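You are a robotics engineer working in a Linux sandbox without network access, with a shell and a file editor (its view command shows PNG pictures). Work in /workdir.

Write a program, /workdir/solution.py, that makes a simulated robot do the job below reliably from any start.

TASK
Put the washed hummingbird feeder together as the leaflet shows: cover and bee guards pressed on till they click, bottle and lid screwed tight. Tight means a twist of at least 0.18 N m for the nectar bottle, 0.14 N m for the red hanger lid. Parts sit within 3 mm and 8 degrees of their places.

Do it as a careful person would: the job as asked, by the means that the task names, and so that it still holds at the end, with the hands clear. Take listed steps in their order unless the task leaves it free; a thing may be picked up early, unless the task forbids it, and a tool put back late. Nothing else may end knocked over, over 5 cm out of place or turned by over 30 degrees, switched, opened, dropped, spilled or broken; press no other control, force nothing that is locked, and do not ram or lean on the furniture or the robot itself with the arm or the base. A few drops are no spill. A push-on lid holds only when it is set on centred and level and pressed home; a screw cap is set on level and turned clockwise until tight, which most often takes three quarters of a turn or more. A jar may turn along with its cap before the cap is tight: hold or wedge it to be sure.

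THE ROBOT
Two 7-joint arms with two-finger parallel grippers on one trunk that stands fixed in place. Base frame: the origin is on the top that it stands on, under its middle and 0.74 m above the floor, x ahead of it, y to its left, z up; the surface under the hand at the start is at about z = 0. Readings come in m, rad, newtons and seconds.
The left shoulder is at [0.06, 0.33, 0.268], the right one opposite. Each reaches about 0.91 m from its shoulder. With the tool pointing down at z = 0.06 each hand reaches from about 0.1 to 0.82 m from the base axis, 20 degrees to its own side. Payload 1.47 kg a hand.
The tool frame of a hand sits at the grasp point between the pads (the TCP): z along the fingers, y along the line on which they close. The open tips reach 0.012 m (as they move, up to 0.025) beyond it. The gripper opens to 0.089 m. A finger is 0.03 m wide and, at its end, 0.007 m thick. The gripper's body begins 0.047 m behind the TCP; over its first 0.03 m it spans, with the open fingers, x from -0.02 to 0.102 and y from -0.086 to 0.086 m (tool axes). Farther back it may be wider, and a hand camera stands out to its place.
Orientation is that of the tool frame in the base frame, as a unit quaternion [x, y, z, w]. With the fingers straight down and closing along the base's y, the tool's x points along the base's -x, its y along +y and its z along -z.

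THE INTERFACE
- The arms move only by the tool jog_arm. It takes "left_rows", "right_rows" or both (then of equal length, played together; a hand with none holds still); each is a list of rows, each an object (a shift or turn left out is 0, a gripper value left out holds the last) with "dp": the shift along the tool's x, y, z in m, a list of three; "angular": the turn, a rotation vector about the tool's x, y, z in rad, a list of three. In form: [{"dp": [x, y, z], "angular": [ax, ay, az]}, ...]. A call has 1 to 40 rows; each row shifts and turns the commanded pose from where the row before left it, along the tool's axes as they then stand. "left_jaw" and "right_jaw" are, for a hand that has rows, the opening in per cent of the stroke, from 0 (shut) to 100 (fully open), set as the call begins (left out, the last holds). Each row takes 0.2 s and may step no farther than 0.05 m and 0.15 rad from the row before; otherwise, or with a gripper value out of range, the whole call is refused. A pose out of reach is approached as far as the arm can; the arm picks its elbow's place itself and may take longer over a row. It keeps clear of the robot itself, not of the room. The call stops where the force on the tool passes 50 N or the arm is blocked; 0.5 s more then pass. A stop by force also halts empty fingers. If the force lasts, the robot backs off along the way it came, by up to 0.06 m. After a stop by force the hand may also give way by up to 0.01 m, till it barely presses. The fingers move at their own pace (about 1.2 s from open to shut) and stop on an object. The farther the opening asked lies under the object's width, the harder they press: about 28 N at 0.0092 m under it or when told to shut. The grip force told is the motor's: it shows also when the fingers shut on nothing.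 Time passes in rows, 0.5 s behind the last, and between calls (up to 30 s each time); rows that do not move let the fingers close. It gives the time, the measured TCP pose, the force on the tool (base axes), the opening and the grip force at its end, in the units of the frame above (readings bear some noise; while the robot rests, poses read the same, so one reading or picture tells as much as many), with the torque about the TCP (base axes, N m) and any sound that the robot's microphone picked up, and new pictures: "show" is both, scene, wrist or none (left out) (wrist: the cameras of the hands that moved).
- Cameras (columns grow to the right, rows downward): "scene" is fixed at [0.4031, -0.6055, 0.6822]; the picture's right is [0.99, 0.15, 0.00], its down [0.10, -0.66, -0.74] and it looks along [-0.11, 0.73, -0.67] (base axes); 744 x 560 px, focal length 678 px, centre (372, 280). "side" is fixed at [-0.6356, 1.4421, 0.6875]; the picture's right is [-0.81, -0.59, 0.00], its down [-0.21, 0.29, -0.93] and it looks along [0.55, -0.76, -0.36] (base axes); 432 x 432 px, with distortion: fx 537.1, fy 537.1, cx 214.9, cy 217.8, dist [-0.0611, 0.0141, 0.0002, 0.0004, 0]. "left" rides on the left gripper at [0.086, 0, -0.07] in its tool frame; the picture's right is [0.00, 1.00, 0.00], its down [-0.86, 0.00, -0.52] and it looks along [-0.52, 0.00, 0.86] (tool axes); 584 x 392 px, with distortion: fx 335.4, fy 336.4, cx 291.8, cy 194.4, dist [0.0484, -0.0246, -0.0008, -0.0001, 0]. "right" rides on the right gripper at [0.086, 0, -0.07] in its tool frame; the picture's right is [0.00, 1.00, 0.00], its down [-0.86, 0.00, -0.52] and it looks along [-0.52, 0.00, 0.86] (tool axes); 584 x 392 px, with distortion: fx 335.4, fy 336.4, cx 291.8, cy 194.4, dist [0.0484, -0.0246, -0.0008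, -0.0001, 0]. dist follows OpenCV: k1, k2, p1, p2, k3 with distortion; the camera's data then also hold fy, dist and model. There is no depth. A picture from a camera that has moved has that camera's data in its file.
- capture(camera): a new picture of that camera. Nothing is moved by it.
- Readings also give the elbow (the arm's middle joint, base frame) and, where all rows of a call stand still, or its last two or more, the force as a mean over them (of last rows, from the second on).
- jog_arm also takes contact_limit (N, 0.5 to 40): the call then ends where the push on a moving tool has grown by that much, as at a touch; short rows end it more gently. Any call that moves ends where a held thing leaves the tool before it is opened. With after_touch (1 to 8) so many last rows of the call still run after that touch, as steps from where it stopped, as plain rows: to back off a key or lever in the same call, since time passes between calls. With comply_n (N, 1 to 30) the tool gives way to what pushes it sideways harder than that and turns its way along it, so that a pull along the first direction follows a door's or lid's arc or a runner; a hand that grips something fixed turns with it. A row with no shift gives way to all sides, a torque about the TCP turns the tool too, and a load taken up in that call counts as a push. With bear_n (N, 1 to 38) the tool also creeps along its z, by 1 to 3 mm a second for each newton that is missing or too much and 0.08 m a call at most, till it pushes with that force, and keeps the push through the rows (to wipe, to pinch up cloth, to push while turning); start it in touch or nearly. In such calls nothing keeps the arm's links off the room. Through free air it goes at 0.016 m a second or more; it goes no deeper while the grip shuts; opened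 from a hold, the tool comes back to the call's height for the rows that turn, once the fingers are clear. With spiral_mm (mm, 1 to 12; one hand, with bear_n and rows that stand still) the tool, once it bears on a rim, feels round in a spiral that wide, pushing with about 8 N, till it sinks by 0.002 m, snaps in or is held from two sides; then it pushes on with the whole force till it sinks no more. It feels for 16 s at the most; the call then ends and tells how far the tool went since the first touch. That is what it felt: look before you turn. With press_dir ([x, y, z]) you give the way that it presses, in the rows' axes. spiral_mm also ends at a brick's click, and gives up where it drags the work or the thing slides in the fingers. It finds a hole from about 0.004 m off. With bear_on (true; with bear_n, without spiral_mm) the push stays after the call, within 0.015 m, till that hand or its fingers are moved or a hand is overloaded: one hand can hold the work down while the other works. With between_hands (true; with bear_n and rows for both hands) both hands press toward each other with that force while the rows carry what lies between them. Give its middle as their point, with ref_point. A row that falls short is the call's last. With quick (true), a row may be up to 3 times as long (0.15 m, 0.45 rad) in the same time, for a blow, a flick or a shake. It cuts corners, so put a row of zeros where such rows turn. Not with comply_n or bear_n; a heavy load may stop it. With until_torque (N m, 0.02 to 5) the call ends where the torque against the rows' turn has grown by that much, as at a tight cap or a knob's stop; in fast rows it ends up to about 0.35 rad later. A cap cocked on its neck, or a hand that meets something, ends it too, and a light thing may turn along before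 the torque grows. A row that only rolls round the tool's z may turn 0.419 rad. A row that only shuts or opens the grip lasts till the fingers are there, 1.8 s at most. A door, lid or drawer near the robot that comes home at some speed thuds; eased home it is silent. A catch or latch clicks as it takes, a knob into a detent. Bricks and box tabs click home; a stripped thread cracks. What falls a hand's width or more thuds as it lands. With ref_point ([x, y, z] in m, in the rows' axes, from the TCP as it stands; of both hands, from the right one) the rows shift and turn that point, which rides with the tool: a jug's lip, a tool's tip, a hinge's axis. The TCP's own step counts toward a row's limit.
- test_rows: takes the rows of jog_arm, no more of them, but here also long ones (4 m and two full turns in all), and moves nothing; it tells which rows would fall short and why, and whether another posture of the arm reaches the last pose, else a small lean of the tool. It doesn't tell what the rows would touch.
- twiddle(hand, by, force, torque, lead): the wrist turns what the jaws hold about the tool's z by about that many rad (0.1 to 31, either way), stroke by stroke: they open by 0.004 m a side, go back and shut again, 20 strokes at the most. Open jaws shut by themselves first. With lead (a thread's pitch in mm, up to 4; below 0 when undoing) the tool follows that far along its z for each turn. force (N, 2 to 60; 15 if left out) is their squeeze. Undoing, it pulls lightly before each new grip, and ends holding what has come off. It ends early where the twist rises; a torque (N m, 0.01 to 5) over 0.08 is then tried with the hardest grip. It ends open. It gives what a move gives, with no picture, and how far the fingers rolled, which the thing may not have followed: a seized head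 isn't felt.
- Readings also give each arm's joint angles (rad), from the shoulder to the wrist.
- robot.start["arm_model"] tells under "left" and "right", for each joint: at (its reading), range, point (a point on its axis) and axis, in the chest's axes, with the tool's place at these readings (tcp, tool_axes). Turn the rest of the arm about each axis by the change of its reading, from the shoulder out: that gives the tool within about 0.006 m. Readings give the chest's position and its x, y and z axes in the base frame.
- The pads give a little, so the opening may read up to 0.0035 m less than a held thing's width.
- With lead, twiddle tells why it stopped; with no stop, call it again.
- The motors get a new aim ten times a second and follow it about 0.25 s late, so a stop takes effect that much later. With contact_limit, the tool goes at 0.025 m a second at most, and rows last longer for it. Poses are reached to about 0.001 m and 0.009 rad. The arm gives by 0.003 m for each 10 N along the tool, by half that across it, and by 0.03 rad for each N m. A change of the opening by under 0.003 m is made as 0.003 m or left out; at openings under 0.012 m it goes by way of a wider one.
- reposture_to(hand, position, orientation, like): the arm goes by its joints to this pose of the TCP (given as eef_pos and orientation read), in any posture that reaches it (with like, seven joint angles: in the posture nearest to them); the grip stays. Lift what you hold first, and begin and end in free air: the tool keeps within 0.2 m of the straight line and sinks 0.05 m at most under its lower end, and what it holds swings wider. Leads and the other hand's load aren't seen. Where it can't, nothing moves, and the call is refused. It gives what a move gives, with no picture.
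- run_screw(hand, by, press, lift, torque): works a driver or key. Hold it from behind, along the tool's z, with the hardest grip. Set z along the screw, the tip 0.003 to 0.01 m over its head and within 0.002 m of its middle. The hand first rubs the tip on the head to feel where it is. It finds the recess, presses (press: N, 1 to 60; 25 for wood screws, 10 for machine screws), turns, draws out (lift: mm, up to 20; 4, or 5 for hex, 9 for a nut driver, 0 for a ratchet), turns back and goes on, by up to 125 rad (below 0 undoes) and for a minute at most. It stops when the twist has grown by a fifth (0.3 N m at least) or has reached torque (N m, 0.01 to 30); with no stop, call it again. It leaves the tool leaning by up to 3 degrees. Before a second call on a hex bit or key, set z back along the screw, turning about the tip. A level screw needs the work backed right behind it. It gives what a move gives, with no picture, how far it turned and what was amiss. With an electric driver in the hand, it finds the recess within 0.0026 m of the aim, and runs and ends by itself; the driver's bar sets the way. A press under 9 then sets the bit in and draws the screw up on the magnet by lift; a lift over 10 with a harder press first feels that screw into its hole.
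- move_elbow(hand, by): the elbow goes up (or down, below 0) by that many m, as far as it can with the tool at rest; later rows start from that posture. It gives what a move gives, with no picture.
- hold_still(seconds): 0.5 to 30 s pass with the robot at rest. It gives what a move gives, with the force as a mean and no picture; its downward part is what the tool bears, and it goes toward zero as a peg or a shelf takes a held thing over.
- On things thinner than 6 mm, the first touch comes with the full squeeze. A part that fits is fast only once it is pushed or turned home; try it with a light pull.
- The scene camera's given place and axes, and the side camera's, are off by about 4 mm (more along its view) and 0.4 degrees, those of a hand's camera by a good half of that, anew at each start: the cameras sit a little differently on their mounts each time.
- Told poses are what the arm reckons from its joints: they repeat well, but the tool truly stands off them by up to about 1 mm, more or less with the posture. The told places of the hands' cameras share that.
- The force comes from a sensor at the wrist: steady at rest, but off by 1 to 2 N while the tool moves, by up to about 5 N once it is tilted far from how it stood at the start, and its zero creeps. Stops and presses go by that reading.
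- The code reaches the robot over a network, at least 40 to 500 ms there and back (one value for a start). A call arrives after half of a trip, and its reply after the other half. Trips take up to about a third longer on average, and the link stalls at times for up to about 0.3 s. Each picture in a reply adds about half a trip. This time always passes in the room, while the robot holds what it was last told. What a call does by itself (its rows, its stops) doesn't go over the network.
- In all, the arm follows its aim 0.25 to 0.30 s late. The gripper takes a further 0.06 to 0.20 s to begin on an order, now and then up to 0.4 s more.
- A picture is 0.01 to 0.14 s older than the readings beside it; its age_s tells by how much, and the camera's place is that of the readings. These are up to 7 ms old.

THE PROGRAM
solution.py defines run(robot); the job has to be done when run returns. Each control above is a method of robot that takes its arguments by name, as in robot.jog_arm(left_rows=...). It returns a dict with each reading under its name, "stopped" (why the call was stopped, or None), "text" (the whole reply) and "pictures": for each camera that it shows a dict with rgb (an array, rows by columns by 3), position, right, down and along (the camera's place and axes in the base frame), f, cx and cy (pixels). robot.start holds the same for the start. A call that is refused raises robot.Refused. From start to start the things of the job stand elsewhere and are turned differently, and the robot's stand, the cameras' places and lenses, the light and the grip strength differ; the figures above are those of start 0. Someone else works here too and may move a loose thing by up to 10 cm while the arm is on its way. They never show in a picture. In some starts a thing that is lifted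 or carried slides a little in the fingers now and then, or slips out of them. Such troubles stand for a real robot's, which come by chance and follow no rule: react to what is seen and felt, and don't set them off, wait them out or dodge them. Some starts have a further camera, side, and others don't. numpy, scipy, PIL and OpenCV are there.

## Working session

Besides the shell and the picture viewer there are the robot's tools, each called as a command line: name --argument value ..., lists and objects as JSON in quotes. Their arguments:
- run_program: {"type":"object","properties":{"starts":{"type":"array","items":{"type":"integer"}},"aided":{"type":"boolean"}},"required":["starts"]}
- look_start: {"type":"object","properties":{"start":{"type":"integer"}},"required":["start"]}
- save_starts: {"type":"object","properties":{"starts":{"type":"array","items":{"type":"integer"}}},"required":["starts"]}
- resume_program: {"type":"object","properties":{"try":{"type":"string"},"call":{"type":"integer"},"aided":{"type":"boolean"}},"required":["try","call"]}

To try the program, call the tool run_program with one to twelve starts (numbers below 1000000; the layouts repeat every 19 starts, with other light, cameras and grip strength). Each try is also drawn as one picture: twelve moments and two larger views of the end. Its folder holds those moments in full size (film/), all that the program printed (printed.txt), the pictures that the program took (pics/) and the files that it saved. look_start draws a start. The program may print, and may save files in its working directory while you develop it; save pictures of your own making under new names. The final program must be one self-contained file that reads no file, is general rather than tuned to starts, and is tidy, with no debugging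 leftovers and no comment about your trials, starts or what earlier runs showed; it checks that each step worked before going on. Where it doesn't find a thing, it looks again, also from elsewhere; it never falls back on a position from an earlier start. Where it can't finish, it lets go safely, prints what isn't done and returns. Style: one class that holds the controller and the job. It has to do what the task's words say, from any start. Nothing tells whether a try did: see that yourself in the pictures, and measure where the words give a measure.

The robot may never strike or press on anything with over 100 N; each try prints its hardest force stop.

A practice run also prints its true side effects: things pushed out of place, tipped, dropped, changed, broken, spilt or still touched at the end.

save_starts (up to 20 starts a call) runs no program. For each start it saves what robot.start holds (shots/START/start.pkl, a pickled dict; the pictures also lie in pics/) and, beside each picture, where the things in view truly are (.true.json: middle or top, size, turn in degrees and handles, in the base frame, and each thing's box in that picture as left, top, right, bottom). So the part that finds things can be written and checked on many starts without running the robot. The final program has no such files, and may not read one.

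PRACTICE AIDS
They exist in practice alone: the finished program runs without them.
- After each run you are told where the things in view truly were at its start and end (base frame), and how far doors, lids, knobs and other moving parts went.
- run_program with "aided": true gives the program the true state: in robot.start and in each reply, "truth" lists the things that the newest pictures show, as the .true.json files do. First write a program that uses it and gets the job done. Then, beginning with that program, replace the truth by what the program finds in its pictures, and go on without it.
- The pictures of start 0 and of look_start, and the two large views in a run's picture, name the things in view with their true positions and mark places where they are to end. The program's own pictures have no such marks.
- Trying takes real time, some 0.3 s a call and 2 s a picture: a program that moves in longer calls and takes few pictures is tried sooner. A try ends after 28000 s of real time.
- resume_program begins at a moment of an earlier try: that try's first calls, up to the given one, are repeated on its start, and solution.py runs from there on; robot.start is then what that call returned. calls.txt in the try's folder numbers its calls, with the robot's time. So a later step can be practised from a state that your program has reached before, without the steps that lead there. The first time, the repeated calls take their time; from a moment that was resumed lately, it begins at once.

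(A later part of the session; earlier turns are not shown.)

```bash
cd /workdir && cat src/10_arm.py src/15_room.py src/20_move.py
```

```text
class FeederJob:
    """The controller of both arms and the assembly that they do."""

    TRIES = 8

    def __init__(self, robot):
        self.robot = robot
        self.readings = dict(robot.start)
        self.chains = {hand: self.read_chain(hand) for hand in HANDS}
        self.stand = np.vstack([POLE] + [self.column_balls(hand) for hand in HANDS])
        self.mounts = {hand: MOUNT for hand in HANDS}
        self.held = {hand: None for hand in HANDS}
        self.calibrations = {hand: [] for hand in HANDS}
        self.barred = {hand: [] for hand in HANDS}
        self.aims = {}
        self.grips_tried = []
        self.parts = []
        self.tabletop = []
        self.numbers = count()
        self.missed = {}
        self.leaflet = self.wall = None
        self.clicked = False
        pictures = robot.start["pictures"]
        self.first_views = {name: self.view(pictures[name], name if name in HANDS else None)
                            for name in ("side", "scene", *HANDS) if name in pictures}

    # ---------------------------------------------------------------- readings

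    def call(self, control, **arguments):
        """Run one control of the robot, keep what it reads and hears, and watch what the hands hold."""
        reply = getattr(self.robot, control)(**arguments)
        self.readings.update(reply)
        for sounds in re.findall(r"^heard:.*", reply["text"], re.MULTILINE):
            for sound in re.findall("snap|click|pop", sounds):
                self.clicked = sound != "pop"
        for hand, part in self.held.items():
            if part and self.gap(hand) < part.grip.width - min(0.0035, 0.6 * part.grip.width):
                self.forget(part)
                raise Setback(f"the {part.kind} slipped out of the {hand} hand")
        return reply

    def tool(self, hand):
        return (np.array(self.readings[hand + "_eef_pos"], float),
                Rotation.from_quat(self.readings[hand + "_orientation"]).as_matrix())

    def joints(self, hand):
        return np.array(self.readings[hand + "_joint angles"], float)

    def gap(self, hand):
        return float(np.clip(self.readings[hand + "_finger_gap"], 0, STROKE))

    def load(self, hand):
        """The weight that a resting tool bears, but for the sensor's zero."""
        return -self.readings[hand + "_contact_force"][2]

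    # -------------------------------------------------------------- kinematics

    def read_chain(self, hand):
        """An arm's joints and tool in the base frame, as they stand at the start."""
        model = self.readings["arm_model"][hand]
        chest = np.array(self.readings["chest position"]), np.array(self.readings["chest axes"]).T
        axes = np.array(model["axis"]) @ chest[1].T
        axes /= np.linalg.norm(axes, axis=1, keepdims=True)
        rotation = Rotation.from_matrix(chest[1] @ np.array(model["tool_axes"]).T).as_matrix()
        return SimpleNamespace(
            angles=np.array(model["at"]), limits=np.array(model["range"]), axes=axes,
            points=placed(chest, model["point"]), crosses=[np.cross(np.eye(3), axis) for axis in axes],
            tool=(placed(chest, model["tcp"]), rotation))

    def shoulder(self, hand):
        return self.chains[hand].points[0]

    def forward(self, hand, joints):
        """The tool's pose, and a point and the axis of each joint, at these angles."""
        chain = self.chains[hand]
        shift, rotation, points, axes = np.zeros(3), np.eye(3), [], []
        for point, axis, cross, angle in zip(chain.points, chain.axes, chain.crosses, joints - chain.angles):
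            points.append(rotation @ point + shift)
            axes.append(rotation @ axis)
            rotation = rotation @ (np.eye(3) + np.sin(angle) * cross + (1 - np.cos(angle)) * cross @ cross)
            shift = points[-1] - rotation @ point
        return chained((shift, rotation), chain.tool), np.array(points), np.array(axes)

    def solve(self, hand, pose, swivel=0.0, near=None):
        """Joint angles for a pose, elbow up and well inside their ranges, or None."""
        chain = self.chains[hand]
        if near is None:
            out = azimuth(pose[0] - 0.2 * pose[1][:, 2] - self.shoulder(hand))
            joints = np.array([out * np.sign(chain.axes[0, 2]) - 0.8 * swivel, 0, swivel, 1.8, 0, 1.2, 0])
            (_, rotation), _, axes = self.forward(hand, joints)
            joints[6] = azimuth(rotation.T @ pose[1][:, 0]) * np.sign(axes[6] @ rotation[:, 2])
        else:
            joints = np.array(near)
        free = [0, 1, 3, 4, 5, 6]
        for _ in range(40):
            (position, rotation), points, axes = self.forward(hand, joints)
            error = np.r_[pose[0] - position, 0.3 * turn_between(rotation, pose[1])]
            if np.linalg.norm(error) < 3e-4:
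                joints[6] = wrapped(joints[6])
                room = np.minimum(joints - chain.limits[:, 0], chain.limits[:, 1] - joints)
                return joints if room.min() > 0.12 and joints[1] > -1.3 and joints[3] > 0.5 else None
            slopes = np.r_[np.cross(axes, position - points).T, 0.3 * axes.T][:, free]
            step = np.linalg.solve(slopes.T @ slopes + 1e-4 * np.eye(6), slopes.T @ error)
            joints[free] += step / max(1, np.abs(step).max() / 0.4)
        return None

    # --------------------------------------------------------------- clearance

    @staticmethod
    def hand_balls(tool, gap):
        finger = FINGER + [0, gap / 2, tip_depth(gap), 0]
        balls = np.r_[finger, finger * [1, -1, 1, 1], HAND]
        return np.c_[placed(tool, balls[:, :3]), balls[:, 3]]

    @staticmethod
    def part_balls(kind, pose):
        points = bulk_points(kind)
        return np.c_[placed(pose, points), np.zeros(len(points))]

    def column_balls(self, hand):
        return np.linspace([*self.shoulder(hand)[:2], 0.005, 0.064], [*self.shoulder(hand), 0.054], 10)

    def arm_balls(self, hand, joints):
        """The tool's pose at these angles, and balls round the links that move."""
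        tool, points, axes = self.forward(hand, joints)
        shoulder, upper, elbow, wrist = points[1:5]
        bulges = 0.062 * np.sign(axes[0, 2]) * axes
        fore = wrist + axes[4] * (axes[4] @ (elbow - wrist))
        middle, lower = (shoulder + upper) / 2, (fore + wrist) / 2
        centres = [shoulder + bulges[1], (shoulder + middle) / 2 + bulges[1], middle, upper,
                   elbow - bulges[3], fore - bulges[3] / 2, (fore + lower) / 2, lower,
                   (lower + wrist) / 2 - bulges[5], wrist - bulges[5], wrist, points[6] - 0.1 * tool[1][:, 2]]
        return tool, np.c_[centres, np.full(len(centres), 0.062)]

    def robot_balls(self, hand, joints=None):
        """Balls round an arm, its hand and what that holds."""
        tool, arm = self.arm_balls(hand, self.joints(hand) if joints is None else joints)
        part = self.held[hand]
        load = [self.part_balls(part.kind, chained(tool, part.in_hand))] if part else []
        return np.vstack([arm, self.hand_balls(tool, self.gap(hand)), *load])

    @staticmethod
    def between(first, second):
        """The least distance between two sets of balls."""
        return float((cdist(first[:, :3], second[:, :3]) - first[:, 3:] - second[:, 3]).min())

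    def from_leaflet(self, points):
        """How far points are from the leaflet and from the wall that it stands against."""
        if self.leaflet is None:
            return np.full(len(points), np.inf)
        local = placed(inverse(self.leaflet), points)
        front = (local + [0, LEAFLET[1], 0]) @ np.cross([1, 0, 0], SHEET)
        side = np.abs(local[:, 0]) - LEAFLET[0]
        profile = np.maximum(front, local[:, 2] - LEAFLET[2])
        sheet = np.hypot(np.maximum(side, 0), np.maximum(profile, 0)) + np.minimum(np.maximum(side, profile), 0)
        return np.minimum(sheet - 0.008, self.wall[1] - points @ self.wall[0])

    def note_leaflet(self, pose):
        """Enter the leaflet, and the wall: that is behind it, and behind the arms as they stand."""
        toward = level(azimuth(pose[1][:, 1]) - wrapped(azimuth(pose[1][:, 1]), np.pi / 2))
        rear = placed(pose, grid((-1, 1), (1,), (0,)) * LEAFLET) @ toward
        arms = np.vstack([self.robot_balls(hand) for hand in HANDS])
        self.leaflet, self.wall = pose, (toward, max(*rear, *(arms[:, :3] @ toward + arms[:, 3])))

    def from_parts(self, points, skip=()):
        """How far points are from the parts that no hand holds."""
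        distances = np.full(len(points), np.inf)
        for part in self.parts:
            if part not in skip and part not in self.held.values():
                local = (points - part.pose[0]) @ part.pose[1]
                reach = np.hypot(local[:, 0], local[:, 1])
                for radius, low, high in BULK[part.kind]:
                    beside, beyond = reach - radius, np.maximum(low - local[:, 2], local[:, 2] - high)
                    outside = np.hypot(np.maximum(beside, 0), np.maximum(beyond, 0))
                    distances = np.minimum(distances, outside + np.minimum(np.maximum(beside, beyond), 0))
        return distances

    def room(self, balls, skip=()):
        """How much room balls have from the parts, the leaflet, the wall, the robot's stand
        and, but for the small ones of the finger tips, the table."""
        table = np.where(balls[:, 3] > 0.015, balls[:, 2], np.inf)
        things = np.min([self.from_parts(balls[:, :3], skip), self.from_leaflet(balls[:, :3]), table], axis=0)
        return min((things - balls[:, 3]).min(), self.between(balls, self.stand))

    def arm_room(self, arm):
        """How much room the links have; those at the shoulder sit on the stand."""
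        return min(self.room(arm[3:]), (self.from_leaflet(arm[:3, :3]) - arm[:3, 3]).min())

    def leeway(self, hand, joints, balls):
        """How much room an arm has from itself and, as it were, from the postures that it could not reach."""
        barred = [0.1 * np.abs(joints - other)[:6].max() - 0.01 for other in self.barred[hand]]
        return min([self.between(balls[:3], balls[8:]), *barred])

    def passage(self, hand, joints):
        """How much room an arm has in this posture, from the table and from itself too."""
        balls = self.robot_balls(hand, joints)
        return min(self.arm_room(balls), (balls[:, 2] - balls[:, 3]).min(), self.leeway(hand, joints, balls))

    # ------------------------------------------------------------------ motion

    def aim(self, hand):
        """The pose from which a tool's next rows count: the one last asked for, while that is known."""
        return self.aims.get(hand) or self.tool(hand)

    def jog(self, hand, pose=None, gap=None, step=0.03, swing=0.12, still=0, **options):
        """Move a tool straight to a pose, step by step; tell why it stopped, or None."""
        position, rotation = start = self.aim(hand)
        rows = []
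        if pose is not None:
            shift, twist = pose[0] - position, rotation.T @ turn_between(rotation, pose[1])
            number = int(max(np.linalg.norm(shift) / step, np.linalg.norm(twist) / swing)) + 1
            rows = [dict(dp=((rotation @ turn(twist * k / number)).T @ shift / number).tolist(),
                         angular=(twist / number).tolist()) for k in range(number)]
        rows += [dict(dp=[0, 0, 0])] * max(still, not rows)
        if gap is not None:
            options[hand + "_jaw"] = float(np.clip(100 * gap / STROKE, 0, 100))
        known = self.aims.pop(hand, None)
        for first in range(0, len(rows), 40):
            reply = self.call("jog_arm", **{hand + "_rows": rows[first:first + 40]}, **options)
            if reply["stopped"]:
                return reply["stopped"]
        if known and "bear_n" not in options and np.linalg.norm((pose or start)[0] - self.tool(hand)[0]) < 0.005:
            self.aims[hand] = pose or start
        return None

    def look(self, hand, pose=None, **options):
        """Move to a pose, if one is given, come to rest and take a picture."""
        self.jog(hand, pose, still=3, show="wrist", **options)
        return self.view(self.readings["pictures"][hand], hand)

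    def swing(self, hand, joints):
        """Go by the joints to these angles, in shorter hops if need be; tell whether the arm got there."""
        position, rotation = pose = self.forward(hand, joints)[0]
        self.aims.pop(hand, None)
        try:
            reply = self.call("reposture_to", hand=hand, position=position.tolist(), like=joints.tolist(),
                              orientation=Rotation.from_matrix(rotation).as_quat().tolist())
        except self.robot.Refused:
            if np.abs(joints - self.joints(hand)).max() > 0.25:
                return self.swing(hand, (self.joints(hand) + joints) / 2) and self.swing(hand, joints)
            self.jog(hand, pose, step=0.015)
            return is_close(self.tool(hand), pose, 0.015, 0.15)
        if reply["stopped"]:
            raise Setback(f"the {hand} arm was stopped on its way")
        self.aims[hand] = pose
        return True

    def align(self, hand, pose):
        """Close in on a pose from above till the tool stands right over it."""
        for above in (0.004, 0.002, 0):
            self.jog(hand, raised(pose, above), step=0.015, still=2)
            if apart(self.tool(hand)[0], pose[0]) < 0.0007:
                break
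            self.aims.pop(hand, None)

    def lift(self, hand, by, **options):
        return self.jog(hand, raised(self.aim(hand), by), **options)

    def lower(self, hand, by, touch):
        """Go straight down, gently, till the tool touches with this force."""
        return self.lift(hand, -by, step=0.002, contact_limit=touch)

    # ------------------------------------------------------------------ travel

    def postures(self, hand, poses):
        """Joint angles, one set for each pose, in which the arm is clear of the room; or None."""
        if any(np.linalg.norm(placed(pose, [0, 0, -0.247]) - self.shoulder(hand)) > 0.71 for pose in poses):
            return None
        now = self.joints(hand)
        stay = [(0, now)] * bool(np.linalg.norm(poses[0][0] - self.tool(hand)[0]) < 0.12 and abs(now[2]) < 1.6)
        for swivel, near in stay + [(swivel, None) for swivel in (0, 0.5, -0.5, 1.0, -1.0, 1.5, -1.5)]:
            found = []
            for pose in poses:
                joints = self.solve(hand, pose, swivel, found[-1] if found else near)
                if joints is None or abs(joints[5]) < 0.3 or (found and np.abs(joints - found[-1]).max() > 1.2):
                    break
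                tool, arm = self.arm_balls(hand, joints)
                own = np.r_[arm, self.hand_balls(tool, STROKE)]
                if min(self.arm_room(arm), self.leeway(hand, joints, own)) < 0.012:
                    break
                found.append(joints)
            else:
                return found
        return None

    @staticmethod
    def sweep(first, second):
        """Postures close together along the way by the joints from one posture to another."""
        length = np.abs(second - first) @ [0.7, 0.7, 0.5, 0.6, 0.25, 0.3, 0.12]
        return np.linspace(first, second, int(length / 0.025) + 2)

    def detours(self, hand, joints):
        """Postures above this one or drawn back from it."""
        position, rotation = self.forward(hand, joints)[0]
        out = azimuth(position - self.shoulder(hand))
        found = [self.solve(hand, (position + by * UP, rotation), near=joints) for by in (0.05, 0.12, 0.25)]
        for reach, height in ((0.45, 0.2), (0.3, 0.2), (0.45, 0.38), (0.36, 0.5)):
            back = self.solve(hand, (self.shoulder(hand) * [1, 1, 0] + reach * level(out) + height * UP, heading(out)))
            found.append(None if back is None else np.r_[back[:6], joints[6]])
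        return [joints for joints in found if joints is not None]

    def route(self, hand, goal, avoid=None):
        """Postures through which an arm reaches a goal without touching anything, or None."""
        def room(joints):
            spare = self.passage(hand, joints)
            return spare if avoid is None else min(spare, self.between(self.robot_balls(hand, joints), avoid))

        @lru_cache(maxsize=None)
        def passable(first, second):
            way = self.sweep(stops[first], stops[second])
            ends = [room(way[0]) if first == 0 else np.inf, room(way[-1]) if second == 1 else np.inf]
            steps = np.arange(len(way))
            needed = np.minimum(ends[0] + 0.002 * (steps - 1), ends[1] + 0.002 * (steps[::-1] - 1)).clip(max=0.02)
            return all(room(way[index]) >= needed[index] for index in np.argsort(np.abs(steps - len(way) / 2) % 4))

        stops = [self.joints(hand), goal]
        if passable(0, 1):
            return [goal]
        stops += self.detours(hand, stops[0]) + self.detours(hand, goal)
        ways = [(0, *between, 1) for length in (1, 2) for between in permutations(range(2, len(stops)), length)]
        ways.sort(key=lambda way: sum(np.linalg.norm(stops[a] - stops[b]) + 0.2 for a, b in zip(way, way[1:])))
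        for way in ways:
            if all(passable(*leg) for leg in zip(way, way[1:])):
                return [stops[index] for index in way[1:]]
        return None

    def follow(self, hand, route):
        """Go through postures in hops short enough for the arm to keep to the checked way."""
        for goal in route:
            start = self.joints(hand)
            hops = int(np.abs(goal - start)[:6].max() / 1.0) + 1
            for joints in np.linspace(start, goal, hops + 1)[1:]:
                if not self.swing(hand, joints):
                    self.barred[hand] += [joints, goal]
                    raise Setback(f"the {hand} arm finds no way")

    def parking(self, hand, balls):
        """The route, empty if none is needed, that takes an arm well clear of these balls; or None."""
        def clear(joints):
            own = self.robot_balls(hand, joints)
            return min(self.between(own[3:], balls), 1.7 * self.between(own[:3], balls))

        now, outward, options = self.joints(hand), np.sign(self.shoulder(hand)[1]), []
        if clear(now) > 0.05:
            return []
        for angle, (reach, height) in product(range(-30, 121, 30), ((0.33, 0.3), (0.33, 0.5), (0.55, 0.45))):
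            out = outward * angle * DEGREE
            spot = self.shoulder(hand) * [1, 1, 0] + reach * level(out) + height * UP
            for joints in self.postures(hand, [(spot, heading(out))]) or ():
                joints = np.r_[joints[:6], now[6] / 2]
                if self.passage(hand, joints) > 0.025 and clear(joints) > 0.02:
                    options.append((100 * max(0.09 - clear(joints), 0) + abs(angle - 55) / 50 + height, joints))
        other = self.robot_balls(other_hand(hand))
        routes = (self.route(hand, joints, other) for _, joints in sorted(options, key=lambda option: option[0])[:5])
        return next(filter(None, routes), None)

    def plans(self, options, gap, skip=(), margin=0.001):
        """Those of these (cost, hand, tool poses) that are free and in reach, the cheapest first."""
        ranked = []
        for cost, hand, poses in options:
            hands = [self.hand_balls(pose, gap) for pose in poses]
            room = min(min(self.room(balls, skip), self.between(balls[-len(HAND):], self.stand) - 0.015)
                       for balls in hands)
            twist = np.linalg.norm(turn_between(self.tool(hand)[1], poses[0][1]))
            if room > margin:
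                ranked.append((cost + 0.1 * twist + 60 * max(0.012 - room, 0) + 300 * max(-room, 0), hand, poses))
        for _, hand, poses in sorted(ranked, key=lambda option: option[0]):
            postures = self.postures(hand, poses)
            if postures:
                yield SimpleNamespace(hand=hand, poses=poses, postures=postures)

    def choose(self, plans):
        """The first of these plans for which both arms find their ways, or None."""
        for plan in islice(plans, 20):
            hand, now = plan.hand, self.joints(plan.hand)
            plan.route = [] if np.abs(plan.postures[0] - now).max() < 0.15 else self.route(hand, plan.postures[0])
            if plan.route is None:
                continue
            stops = [now, *plan.route, *plan.postures]
            way = [joints for leg in zip(stops, stops[1:]) for joints in self.sweep(*leg)[::-2]]
            plan.parking = self.parking(other_hand(hand), np.vstack([self.robot_balls(hand, joints) for joints in way]))
            if plan.parking is not None:
                return plan
            # If the other arm cannot make way, there may be a way round it.
            other = self.robot_balls(other_hand(hand))
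            if all(self.between(self.robot_balls(hand, joints), other) > 0.03 for joints in plan.postures):
                plan.parking, plan.route = [], self.route(hand, plan.postures[0], other)
                if plan.route:
                    return plan
        return None

    def travel(self, plan):
        """Bring an arm to the first posture of a plan, once the other one is out of its way."""
        self.follow(other_hand(plan.hand), plan.parking)
        self.follow(plan.hand, plan.route)
```

```bash
cd /workdir && cat src/60_steps.py; cat xi.py; cat mkinj.py; cat build.sh
```

```text
    # ----------------------------------------------------------- the assembly

    def spokes(self, view, pose):
        """The perch's pose, turned so that x runs along a spoke."""
        angles = np.arange(-45, 45, 1.0) * DEGREE
        spokes = rings((66, 4), (70, 4), (74, 4), points=4)
        pixels = self.project(view, np.array([placed(pose, spokes @ turn(angle * UP).T) for angle in angles]))
        shown = self.shows(view, pixels)
        green = self.sample(view.rgb @ np.float32(GREEN), pixels)
        score = ((green - np.median(green[shown])) * shown).sum(axis=1)
        return pose[0], pose[1] @ turn(angles[np.argmax(np.convolve(score, [1, 2, 2, 2, 1], "same"))] * UP)

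    def measure_feeder(self, view):
        """Measure the feeder in a near picture; tell whether it shows."""
        anchor = self.anchor()
        self.notice(view)
        if anchor.kind == "cover":
            bare = self.without(view, self.fitted("flower") + self.fitted("guard") + self.fitted("lid"))
            found = self.fit(bare, "cover", anchor.pose, 0.005)
        else:
            found = self.fit(view, "rim", self.feeder(), 0.005)
            found.pose = raised(found.pose, anchor.pose[0][2])
        if found.quality < 0.35 or found.seen < 0.12:
            return False
        self.relocate(anchor, found.pose)
        anchor.blur = self.blur(view, found.pose)
        if anchor.kind == "cover":
            tops = PORTS + [0.007 * UP * self.taken("guard", port) for port in range(4)]
            marks = self.port_marks(view, anchor.pose, tops)
            if marks and apart(marks.pose[0], anchor.pose[0]) < 0.001 + 0.001 * (len(marks.marks) > 2):
                self.relocate(anchor, marks.pose)
        return True

    def find_feeder(self):
        """Look for the feeder, which is not where it was."""
        anchor = self.anchor()
        anchor.trust = 0.0
        if not self.search(lambda: anchor.trust > 0.3, anchor.pose[0]):
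            raise Setback("the feeder is not to be seen")

    def seat(self, port=None):
        """The middle of the feeder, or of one of its ports, on the table's level."""
        return placed(self.feeder(), [0, 0, 0] if port is None else PORTS[port] * [1, 1, 0])

    def taken(self, kind, port):
        return any(apart(part.pose[0], self.seat(port)) < 0.01 for part in self.fitted(kind))

    def settings(self, part, port):
        """Tool poses that hold a part upright over its seat, on the table's level, with room for the fingers."""
        own = azimuth(self.feeder()[1][:, 0])
        across = azimuth(inverse(part.in_hand)[1][:, 1]) - np.pi / 2
        if port is not None:
            yaws = own + port * np.pi / 2 - across + np.array([0, np.pi])
        elif part.kind in ("cover", "seal"):
            yaws = own + (np.pi / 4 - across) * (part.kind == "seal") + np.arange(4) * np.pi / 2
        else:
            yaws = np.arange(0, 360, 15) * DEGREE
        return [chained((self.seat(port), turn(yaw * UP)), inverse(part.in_hand)) for yaw in yaws]

    def bring(self, part, port):
        """Carry a held part to its seat on the feeder and line it up just above."""
        hand, seat, shown = self.holder(part), SEATS[part.kind], False
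        feeder = [other for other in self.parts if other.fitted]
        for _ in range(7):
            # The camera looks almost level past the bottle; it sees the feeder only from farther back.
            back = 0.065 * (part.kind == "bottle" and not shown)
            options = [(0, hand, [(tool[0] + seat.over * UP - back * level(azimuth(tool[1][:, 2])), tool[1]),
                                  raised(tool, seat.entry), raised(tool, seat.stop)])
                       for tool in self.settings(part, port)]
            plan = self.choose(self.plans(options, seat.open, feeder))
            if plan is None:
                raise Setback(f"the {hand} hand cannot bring the {part.kind} to its place")
            if shown and is_close(self.tool(hand), plan.poses[0], 0.008, 0.15):
                return self.align(hand, raised(plan.poses[1], 0.004))
            self.travel(plan)
            view = self.look(hand, plan.poses[0])
            if not self.check_hold(view, part):
                raise Setback(f"the {part.kind} has slid in the fingers")
            if back or part.kind != "bottle":
                shown = self.measure_feeder(view)
            if not shown:
                self.find_feeder()
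        raise Setback(f"the {part.kind} does not get lined up with its place")

    def height(self, part):
        return self.carried(part)[0][2]

    def is_fast(self, hand, part):
        """Try a part with a light pull; if the feeder comes up with it, that is set down again."""
        self.lift(hand, 0.02, step=0.004, still=6)
        if self.load(hand) < part.load + 0.7:
            return False
        self.lower(hand, 0.025, 4)
        return True

    def sink(self, part):
        """Lower a held part into its seat; if it catches above that, let it feel its way in."""
        hand, seat = self.holder(part), SEATS[part.kind]
        for feeling in (None, None, dict(bear_n=5), dict(bear_n=8, spiral_mm=3)):
            if feeling:
                self.jog(hand, still=8, press_dir=(-UP @ self.tool(hand)[1]).tolist(), **feeling)
            if self.height(part) > seat.stop + seat.play:
                self.lower(hand, self.height(part) - seat.stop + 0.003, 2.5)
            if self.height(part) <= seat.stop + seat.play:
                return
        if not self.is_fast(hand, part):
            raise Setback(f"the {part.kind} does not go into its place")

    def press(self, hand, part):
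        """Grip a seated part anew, higher up, and press it down harder and harder, till it has clicked and stays so."""
        grip, seat = part.grip, SEATS[part.kind]
        height = seat.stop + grip.tips + 0.002 + tip_depth(grip.width)
        for rounds in count():
            position, rotation = self.tool(hand)
            hold = np.r_[position[:2], height], heading(azimuth(rotation[:, 0]))
            self.jog(hand, gap=seat.open)
            if self.clicked:
                return
            self.jog(hand, raised(hold, 0.014), step=0.015)
            self.align(hand, raised(hold, 0.002))
            self.jog(hand, hold, still=1)
            self.take_hold(hand, part)
            if rounds == 4:
                break
            for force in PRESSES[part.kind]:
                if not self.clicked:
                    self.jog(hand, still=8, bear_n=force)
        part.in_hand = chained(inverse(hold), (np.r_[position[:2], seat.stop], part.pose[1]))
        if not self.is_fast(hand, part):
            self.held[hand], part.fitted = part, False
            raise Setback(f"the {part.kind} does not click")
        self.jog(hand, gap=seat.open)

    def attach(self, part, port):
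        """Note that a part has become one of the feeder."""
        part.pose = self.seat(port) + SEATS[part.kind].home * UP, turn(azimuth(part.pose[1][:, 0]) * UP)
        part.fitted = True

    def site_basin(self):
        """See that the basin stands where the feeder can be built, and move it if not."""
        def cost(spot):
            return (apart(spot, basin.pose[0]) - 10 * min(self.from_parts(spot[None])[0], 0.115)
                    + sum(max(abs(apart(spot, self.shoulder(hand)) - 0.47), 0.12) for hand in HANDS))

        basin = self.find("basin")
        if self.from_parts(basin.pose[0][None], [basin])[0] < 0.096 or not self.builders(basin.pose[0], 0.03):
            if not self.pick(basin, HANDS, "fit") and not self.pick(basin, HANDS, "move"):
                raise Setback("the basin is out of reach")
            spots = sorted(self.free_spots(basin, 0.095), key=cost)
            self.put_down(basin, (spot for spot in spots if self.builders(spot, 0.04)), lambda pose: True)
        basin.fitted = True

    def shedding(self, diagonal):
        """Plans that take the feeder by its socket, between the ports, carry it to a free spot and
        tip it to either side. Once the bottle is on, it is taken by that and only carried."""
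        feeder, tall = [part for part in self.parts if part.fitted], bool(self.fitted("bottle"))
        height = SCREWS["bottle"].stroke if tall else SOCKET.tips + tip_depth(SOCKET.width)
        here, own = self.seat(), azimuth(self.feeder()[1][:, 0]) + (diagonal + 0.5) * np.pi / 2
        spots = sorted(self.free_spots(self.anchor(), 0.1), key=lambda spot: apart(spot, here))
        for spot in [*islice((spot for spot in spots[::3] if self.builders(spot, 0.03)), 8), here]:
            options = []
            for hand, flip, yaw in product(HANDS, (0, np.pi), np.arange(0, 360, 45) * DEGREE):
                start, end = (here + height * UP, heading(own + flip)), (spot + height * UP, heading(yaw))
                poses = [raised(start, 0.1), start, *((position + 0.08 * UP, heading(angle)) for position, angle in zip(
                    np.linspace(start[0], end[0], 3), own + flip + np.linspace(0, wrapped(yaw - own - flip), 3)))]
                for angle in [0] if tall else np.array([0, 1, 2, 3, 2, 1, 0, -1, -2, -3, -2, -1, 0]) * TIPPING / 3:
                    pivot = spot + BULK["perch"][0][0] * np.sign(angle) * end[1][:, 1]
                    rotation = turn(angle * np.cross(UP, end[1][:, 1]))
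                    poses.append(chained((pivot + 0.006 * UP, rotation), (end[0] - pivot, end[1])))
                options.append((abs(wrapped(yaw - own - flip)), hand, poses))
            yield from self.plans(options, 0.08 if tall else SOCKET.open, feeder)

    def shed(self, diagonal):
        """Free any part that has fallen onto the feeder or in behind its rail."""
        grip = GRIPS["bottle"] if self.fitted("bottle") else SOCKET
        plan = self.choose(self.shedding(diagonal))
        if plan is None:
            return
        hand, before, (over, hold, *way) = plan.hand, self.feeder(), plan.poses
        self.travel(plan)
        if not self.measure_feeder(self.open_look(hand, over)):
            return self.find_feeder()
        hold = chained(self.feeder(), chained(inverse(before), hold))
        self.jog(hand, gap=grip.open)
        self.align(hand, raised(hold, 0.03))
        self.lower(hand, self.tool(hand)[0][2] - hold[0][2], 4)
        self.jog(hand, gap=0)
        for pose in way:
            if abs(self.gap(hand) - grip.width) > 0.003 or self.jog(hand, pose, step=0.015, swing=0.08, still=3):
                break
        else:
            self.lower(hand, 0.012, 4)
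            shift = chained(way[-1], inverse(raised(hold, 0.006)))
            self.relocate(self.anchor(), chained(shift, self.anchor().pose))
        self.jog(hand, gap=grip.open)
        self.lift(hand, 0.1, step=0.015)
        if not self.measure_feeder(self.open_look(hand)):
            self.find_feeder()
        for part in self.parts:
            part.awkward = 0

    def pat(self, hand):
        """Press with the shut finger tips on the socket, so that a seal that leans in it lies down."""
        self.jog(hand, gap=0)
        yaw = azimuth(self.tool(hand)[1][:, 0])
        for turned in (0, -np.sign(self.joints(hand)[6]) * 1.0):
            self.jog(hand, (self.seat() + 0.1 * UP, heading(yaw + turned)))
            self.lower(hand, 0.03, 5)
            self.lift(hand, 0.02)

    def is_seated(self, view, part):
        """Whether a picture shows a part in its place on the feeder."""
        shown = self.measure_feeder(view)
        if part.kind == "cover":
            return shown
        if part.kind == "perch":
            found = self.fit(view, "perch", part.pose, 0.005, [0.005] * 3 + [0.1, 0.1, 0])
            return found.quality > 0.4 and found.pose[1][2, 2] > np.cos(4 * DEGREE)
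        if part.kind == "seal":
            top = placed(part.pose, rings((12.7, 6), points=24))
            pixels = self.project(view, top[np.argsort(cdist(top, [view.camera[0]])[:, 0])[12:]])
            red, green = (np.median(self.sample(view.rgb[..., channel], pixels)) + 8 for channel in (0, 1))
            return red < 1.9 * green
        found = max((self.fit(view, part.kind, (part.pose[0], turn(yaw * DEGREE * UP)), 0.003) for yaw in (0, 24, 48)),
                    key=lambda found: found.quality)
        return found.quality * found.seen > 0.4 and apart(found.pose[0], part.pose[0]) < 0.005

    def check_seat(self, hand, part):
        """Rise and see that a part sits in its place; one that is screwed is felt instead, as that is done."""
        height = SEATS[part.kind].stop + inverse(part.in_hand)[0][2] + (0.09 if part.kind == "perch" else 0.07)
        self.lift(hand, height - self.tool(hand)[0][2], step=0.015)
        if part.kind in SCREWS:
            return
        for rise in (0, 0.03, 0.03):
            view = self.open_look(hand, raised(self.aim(hand), rise))
            if self.is_seated(view, part):
                if part.kind == "perch":
                    self.relocate(part, self.spokes(view, part.pose))
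                return
        self.forget(part)
        raise Setback(f"the {part.kind} does not sit in its place")

    def fit_part(self, kind):
        """Fetch a part, set it in its place, and press it home if it is one that clicks."""
        part = self.fetch(kind)
        hand, self.clicked = self.holder(part), False
        port = next(port for port in range(4) if not self.taken(kind, port)) if COUNT[kind] == 4 else None
        try:
            self.bring(part, port)
            self.sink(part)
            if kind in SCREWS:
                self.lower(hand, 0.003, 5)
            self.release(hand, SEATS[kind].open)
            self.attach(part, port)
        except Setback:
            # A part that slips out right over its seat may well have dropped into it.
            if part in self.parts or apart(self.missed[kind], self.seat(port)) > 0.015:
                raise
            self.parts.append(part)
            self.attach(part, port)
            if kind == "seal":
                self.pat(hand)
            self.jog(hand, gap=SEATS[kind].open)
            self.check_seat(hand, part)
            self.jog(hand, (np.r_[self.seat(port)[:2], self.tool(hand)[0][2]], self.tool(hand)[1]))
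        if kind in PRESSES:
            self.press(hand, part)
        self.check_seat(hand, part)

    def over_feeder(self, heights):
        """A plan that brings an open hand upright over the feeder's middle, turned back as far as it can screw."""
        spot, feeder = self.seat(), [part for part in self.parts if part.fitted]
        options = []
        for hand in HANDS:
            yaws = azimuth(spot - self.shoulder(hand)) + np.arange(2.2, -2.3, -0.2)
            turning = [self.hand_balls((spot + heights[-1] * UP, heading(yaw)), 0.08) for yaw in yaws]
            if self.room(np.vstack(turning), feeder) > 0.01:
                options.append((apart(self.tool(hand)[0], spot), hand,
                                [(spot + height * UP, heading(yaws[0])) for height in heights]))
        plan = self.choose(self.plans(options, 0.08, feeder))
        if plan is None:
            raise Setback("no hand has room to turn over the feeder")
        return plan

    def roll(self, hand, angle, step, **options):
        """Turn a tool about its own axis, clockwise as it looks; tell why it stopped, or None."""
        number = int(abs(angle) / step) + 1
        options[hand + "_rows"] = [dict(angular=[0, 0, angle / number])] * number
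        self.aims.pop(hand, None)
        return self.call("jog_arm", **options)["stopped"]

    def turn_back(self, hand, angle):
        """Open the fingers and turn them back round what they held."""
        position = self.tool(hand)[0]
        self.jog(hand, gap=0.075)
        self.roll(hand, -angle, 0.4)
        self.jog(hand, (position, heading(azimuth(self.tool(hand)[1][:, 0]))), still=1)

    def take_hold(self, hand, part):
        self.jog(hand, gap=0)
        if abs(self.gap(hand) - GRIPS[part.kind].width) > 0.004:
            self.forget(part)
            raise Setback(f"the {part.kind} is not in its place")

    def screw_in(self, hand, part):
        """Turn a part, stroke by stroke, till it meets its seat; the palm then feels that it is all the way down."""
        screw = SCREWS[part.kind]
        for _ in range(12):
            self.take_hold(hand, part)
            before = self.joints(hand)[6]
            stopped = self.roll(hand, STROKE_TURN, 0.148, bear_n=8, until_torque=0.07)
            self.turn_back(hand, abs(self.joints(hand)[6] - before))
            if stopped:
                self.lower(hand, self.tool(hand)[0][2] - screw.palm + 0.005, 3)
                if self.tool(hand)[0][2] < screw.palm + 0.0025:
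                    return
                self.lift(hand, screw.stroke - self.tool(hand)[0][2])
                self.roll(hand, STROKE_TURN, 0.4)
                self.take_hold(hand, part)
                self.roll(hand, -STROKE_TURN, 0.148, bear_n=5)
        raise Setback(f"the {part.kind} does not screw in")

    def screw(self, part):
        """Screw a part in, then tighten it while pressing the feeder to the table so that that stays."""
        screw = SCREWS[part.kind]
        plan = self.over_feeder((0.24, screw.stroke, screw.palm))
        hand = plan.hand
        self.travel(plan)
        if not self.measure_feeder(self.open_look(hand, plan.poses[0])):
            self.find_feeder()
            raise Setback("the feeder was not where it had been")
        self.align(hand, (self.seat() + (screw.stroke + 0.035) * UP, plan.poses[0][1]))
        self.lower(hand, self.tool(hand)[0][2] - screw.stroke, 5)
        self.screw_in(hand, part)
        self.lift(hand, max(screw.firm - self.tool(hand)[0][2], 0))
        self.take_hold(hand, part)
        for twist in screw.twists:
            self.jog(hand, still=8, bear_n=screw.push, bear_on=True)
            part.tight = bool(self.roll(hand, 0.7, 0.02, bear_n=screw.push, until_torque=twist))
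            self.jog(hand, still=5)
        self.jog(hand, gap=0.08)
        self.lift(hand, 0.24 - self.tool(hand)[0][2], step=0.015)
        self.measure_feeder(self.open_look(hand))
        if not part.tight:
            raise Setback(f"the {part.kind} has not become tight")

    # ------------------------------------------------------------------ the job

    def recover(self):
        """After a setback: rise clear of the work, and put down what a hand still holds."""
        for hand in HANDS:
            part = self.held[hand]
            if not part and self.gap(hand) < 0.07:
                self.jog(hand, gap=self.gap(hand) + 0.012)
            balls = self.robot_balls(hand)[12:]
            if min(self.room(balls), *(balls[:, 2] - balls[:, 3])) < 0.03:
                self.lift(hand, 0.06, step=0.015)
            if part:
                self.set_aside(part)

    def give_up(self):
        """Let go safely: on a free spot if that can be done, or else on whatever is below."""
        with suppress(Exception):
            self.recover()
        for hand, part in self.held.items():
            if part:
                with suppress(Setback, self.robot.Refused):
                    self.lower(hand, self.tool(hand)[0][2], 3)
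                    self.release(hand, part.grip.open)
                with suppress(Setback, self.robot.Refused):
                    self.lift(hand, 0.1, step=0.015)

    def withdraw(self):
        """Take the hands well clear of the finished feeder."""
        for hand in HANDS:
            with suppress(Setback, self.robot.Refused):
                self.follow(hand, self.parking(hand, np.array([[*self.seat()[:2], 0.1, 0.13]])) or [])

    def steps_left(self):
        """The steps that are still to do, in the leaflet's order, as (name, action)."""
        steps = [("finding the leaflet", self.orient)] * (self.leaflet is None)
        steps += [("finding the parts", self.survey)] * (not self.tabletop)
        for kind, number in COUNT.items():
            fitted = self.fitted(kind)
            action = self.site_basin if kind == "basin" else partial(self.fit_part, kind)
            steps += [(f"placing {kind} {index + 1} of {number}", action) for index in range(len(fitted), number)]
            if kind in SCREWS and not any(part.tight for part in fitted):
                steps.append((f"screwing the {kind} tight", partial(self.screw, *fitted)))
        return steps

    def run(self):
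        """Do the steps in their order; one that fails is tried again from the state that it left."""
        setbacks, troubled = Counter(), False
        while (steps := self.steps_left()) and setbacks[steps[0][0]] < self.TRIES:
            name, action = steps[0]
            try:
                if troubled:
                    self.recover()
                action()
                troubled = False
            except Exception as trouble:
                self.report(f"Setback in {name}: {trouble}")
                setbacks[name] += 1
                troubled = True
        if steps:
            self.give_up()
            self.report("Not done: " + ", ".join(name for name, _ in steps))
        else:
            self.withdraw()
            self.report("The feeder is put together.")

    @staticmethod
    def report(text):
        print(text)


import json
class Inj(Run):
    drops = []; stop_after = None
    def steps_left(self):
        s = super().steps_left()
        if self.stop_after and len(self.fitted(self.stop_after)) == COUNT[self.stop_after]: return []
        return s
    def shed(self, d):
        log('## SHED', d); super().shed(d); self.tell(*[k for k in COUNT if k in self.missed], 'cover')
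    def bring(self, part, port):
        if not (self.drops and self.drops[0][0] == part.kind): return super().bring(part, port)
        kind, r, ang, *z = self.drops.pop(0)
        hand, seat = self.holder(part), SEATS[part.kind]
        feeder = [o for o in self.parts if o.fitted]
        off = r * 1e-3 * level(azimuth(self.seat(port) - self.seat() if port is not None else self.feeder()[1][:, 0]) + ang * DEGREE) + self.seat() - self.seat(port)
        plan = self.choose(self.plans([(0, hand, [(t[0] + off + (seat.over + (z[0] * 1e-3 if z else 0)) * UP, t[1])]) for t in self.settings(part, port)], seat.open, feeder))
        self.travel(plan); self.jog(hand, plan.poses[0])
        log('## DROP', kind, r, ang, mm(self.seat()))
        self.robot.jog_arm(**{hand + '_rows': [dict(dp=[0, 0, 0])], hand + '_jaw': min(100, (part.grip.width + .014) / STROKE * 100)})
        self.robot.jog_arm(**{hand + '_rows': [dict(dp=[0, 0, 0])] * 4}); self.n += 2
        self.tell(kind)
        self.jog(hand, gap=0)
        raise Setback('drop did not register')
def run(robot):
    cfg = json.load(open('/workdir/inj.json')); t0 = time.process_time()
    if 'arm_model' in robot.start and robot.start['time'] < 1:
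        j = Inj(robot); j.truth = robot.start.get('truth')
        L = [t for t in j.truth if t['name'] == 'leaflet'][0]['centre']
        c = min(cfg['starts'], key=lambda c: apart(c['leaflet'], L))
    else:
        S = [(c, pickle.load(open('/workdir/runs/' + c['state'] + '.pkl', 'rb'))) for c in cfg['resumes']]
        c, d = min(S, key=lambda s: abs(s[1]['readings']['time'] - robot.start['time']))
        j = Inj.__new__(Inj); j.barred = {h: [] for h in HANDS}; j.grips_tried = []
        vars(j).update(d); j.robot = robot; j.numbers = count(1000); j.readings.update(robot.start); j.aims = {}
        j.recover()
    j.drops, j.stop_after = c['drops'], c.get('stop')
    try: j.run()
    except SystemExit: print('DEV TIME LIMIT')
    except Exception: log(traceback.format_exc()); raise
    finally: log('cpu', time.process_time() - t0)
import json,sys
exec(open('/workdir/off.py').read())
def mk(cfg,resumes=()):
    S=[]
    for n,(drops,stop) in cfg.items():
        j=job(n%19); L=[t for t in j.truth if t['name']=='leaflet'][0]['centre']
        S.append(dict(leaflet=L[:2],drops=drops,stop=stop)); print(n,L)
    json.dump(dict(starts=S,resumes=list(resumes)),open('/workdir/inj.json','w'))
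#!/bin/sh
# build.sh            -> final solution.py ; build.sh tail.py -> dev version
cd /workdir; cat src/[0-8]*.py > feeder.py; cat feeder.py dev.py > devlib.py
if [ -n "$1" ]; then cat devlib.py "$@" > solution.py; else cat feeder.py src/9*.py > solution.py; fi
python3 -c "import ast;ast.parse(open('/workdir/solution.py').read())"
```

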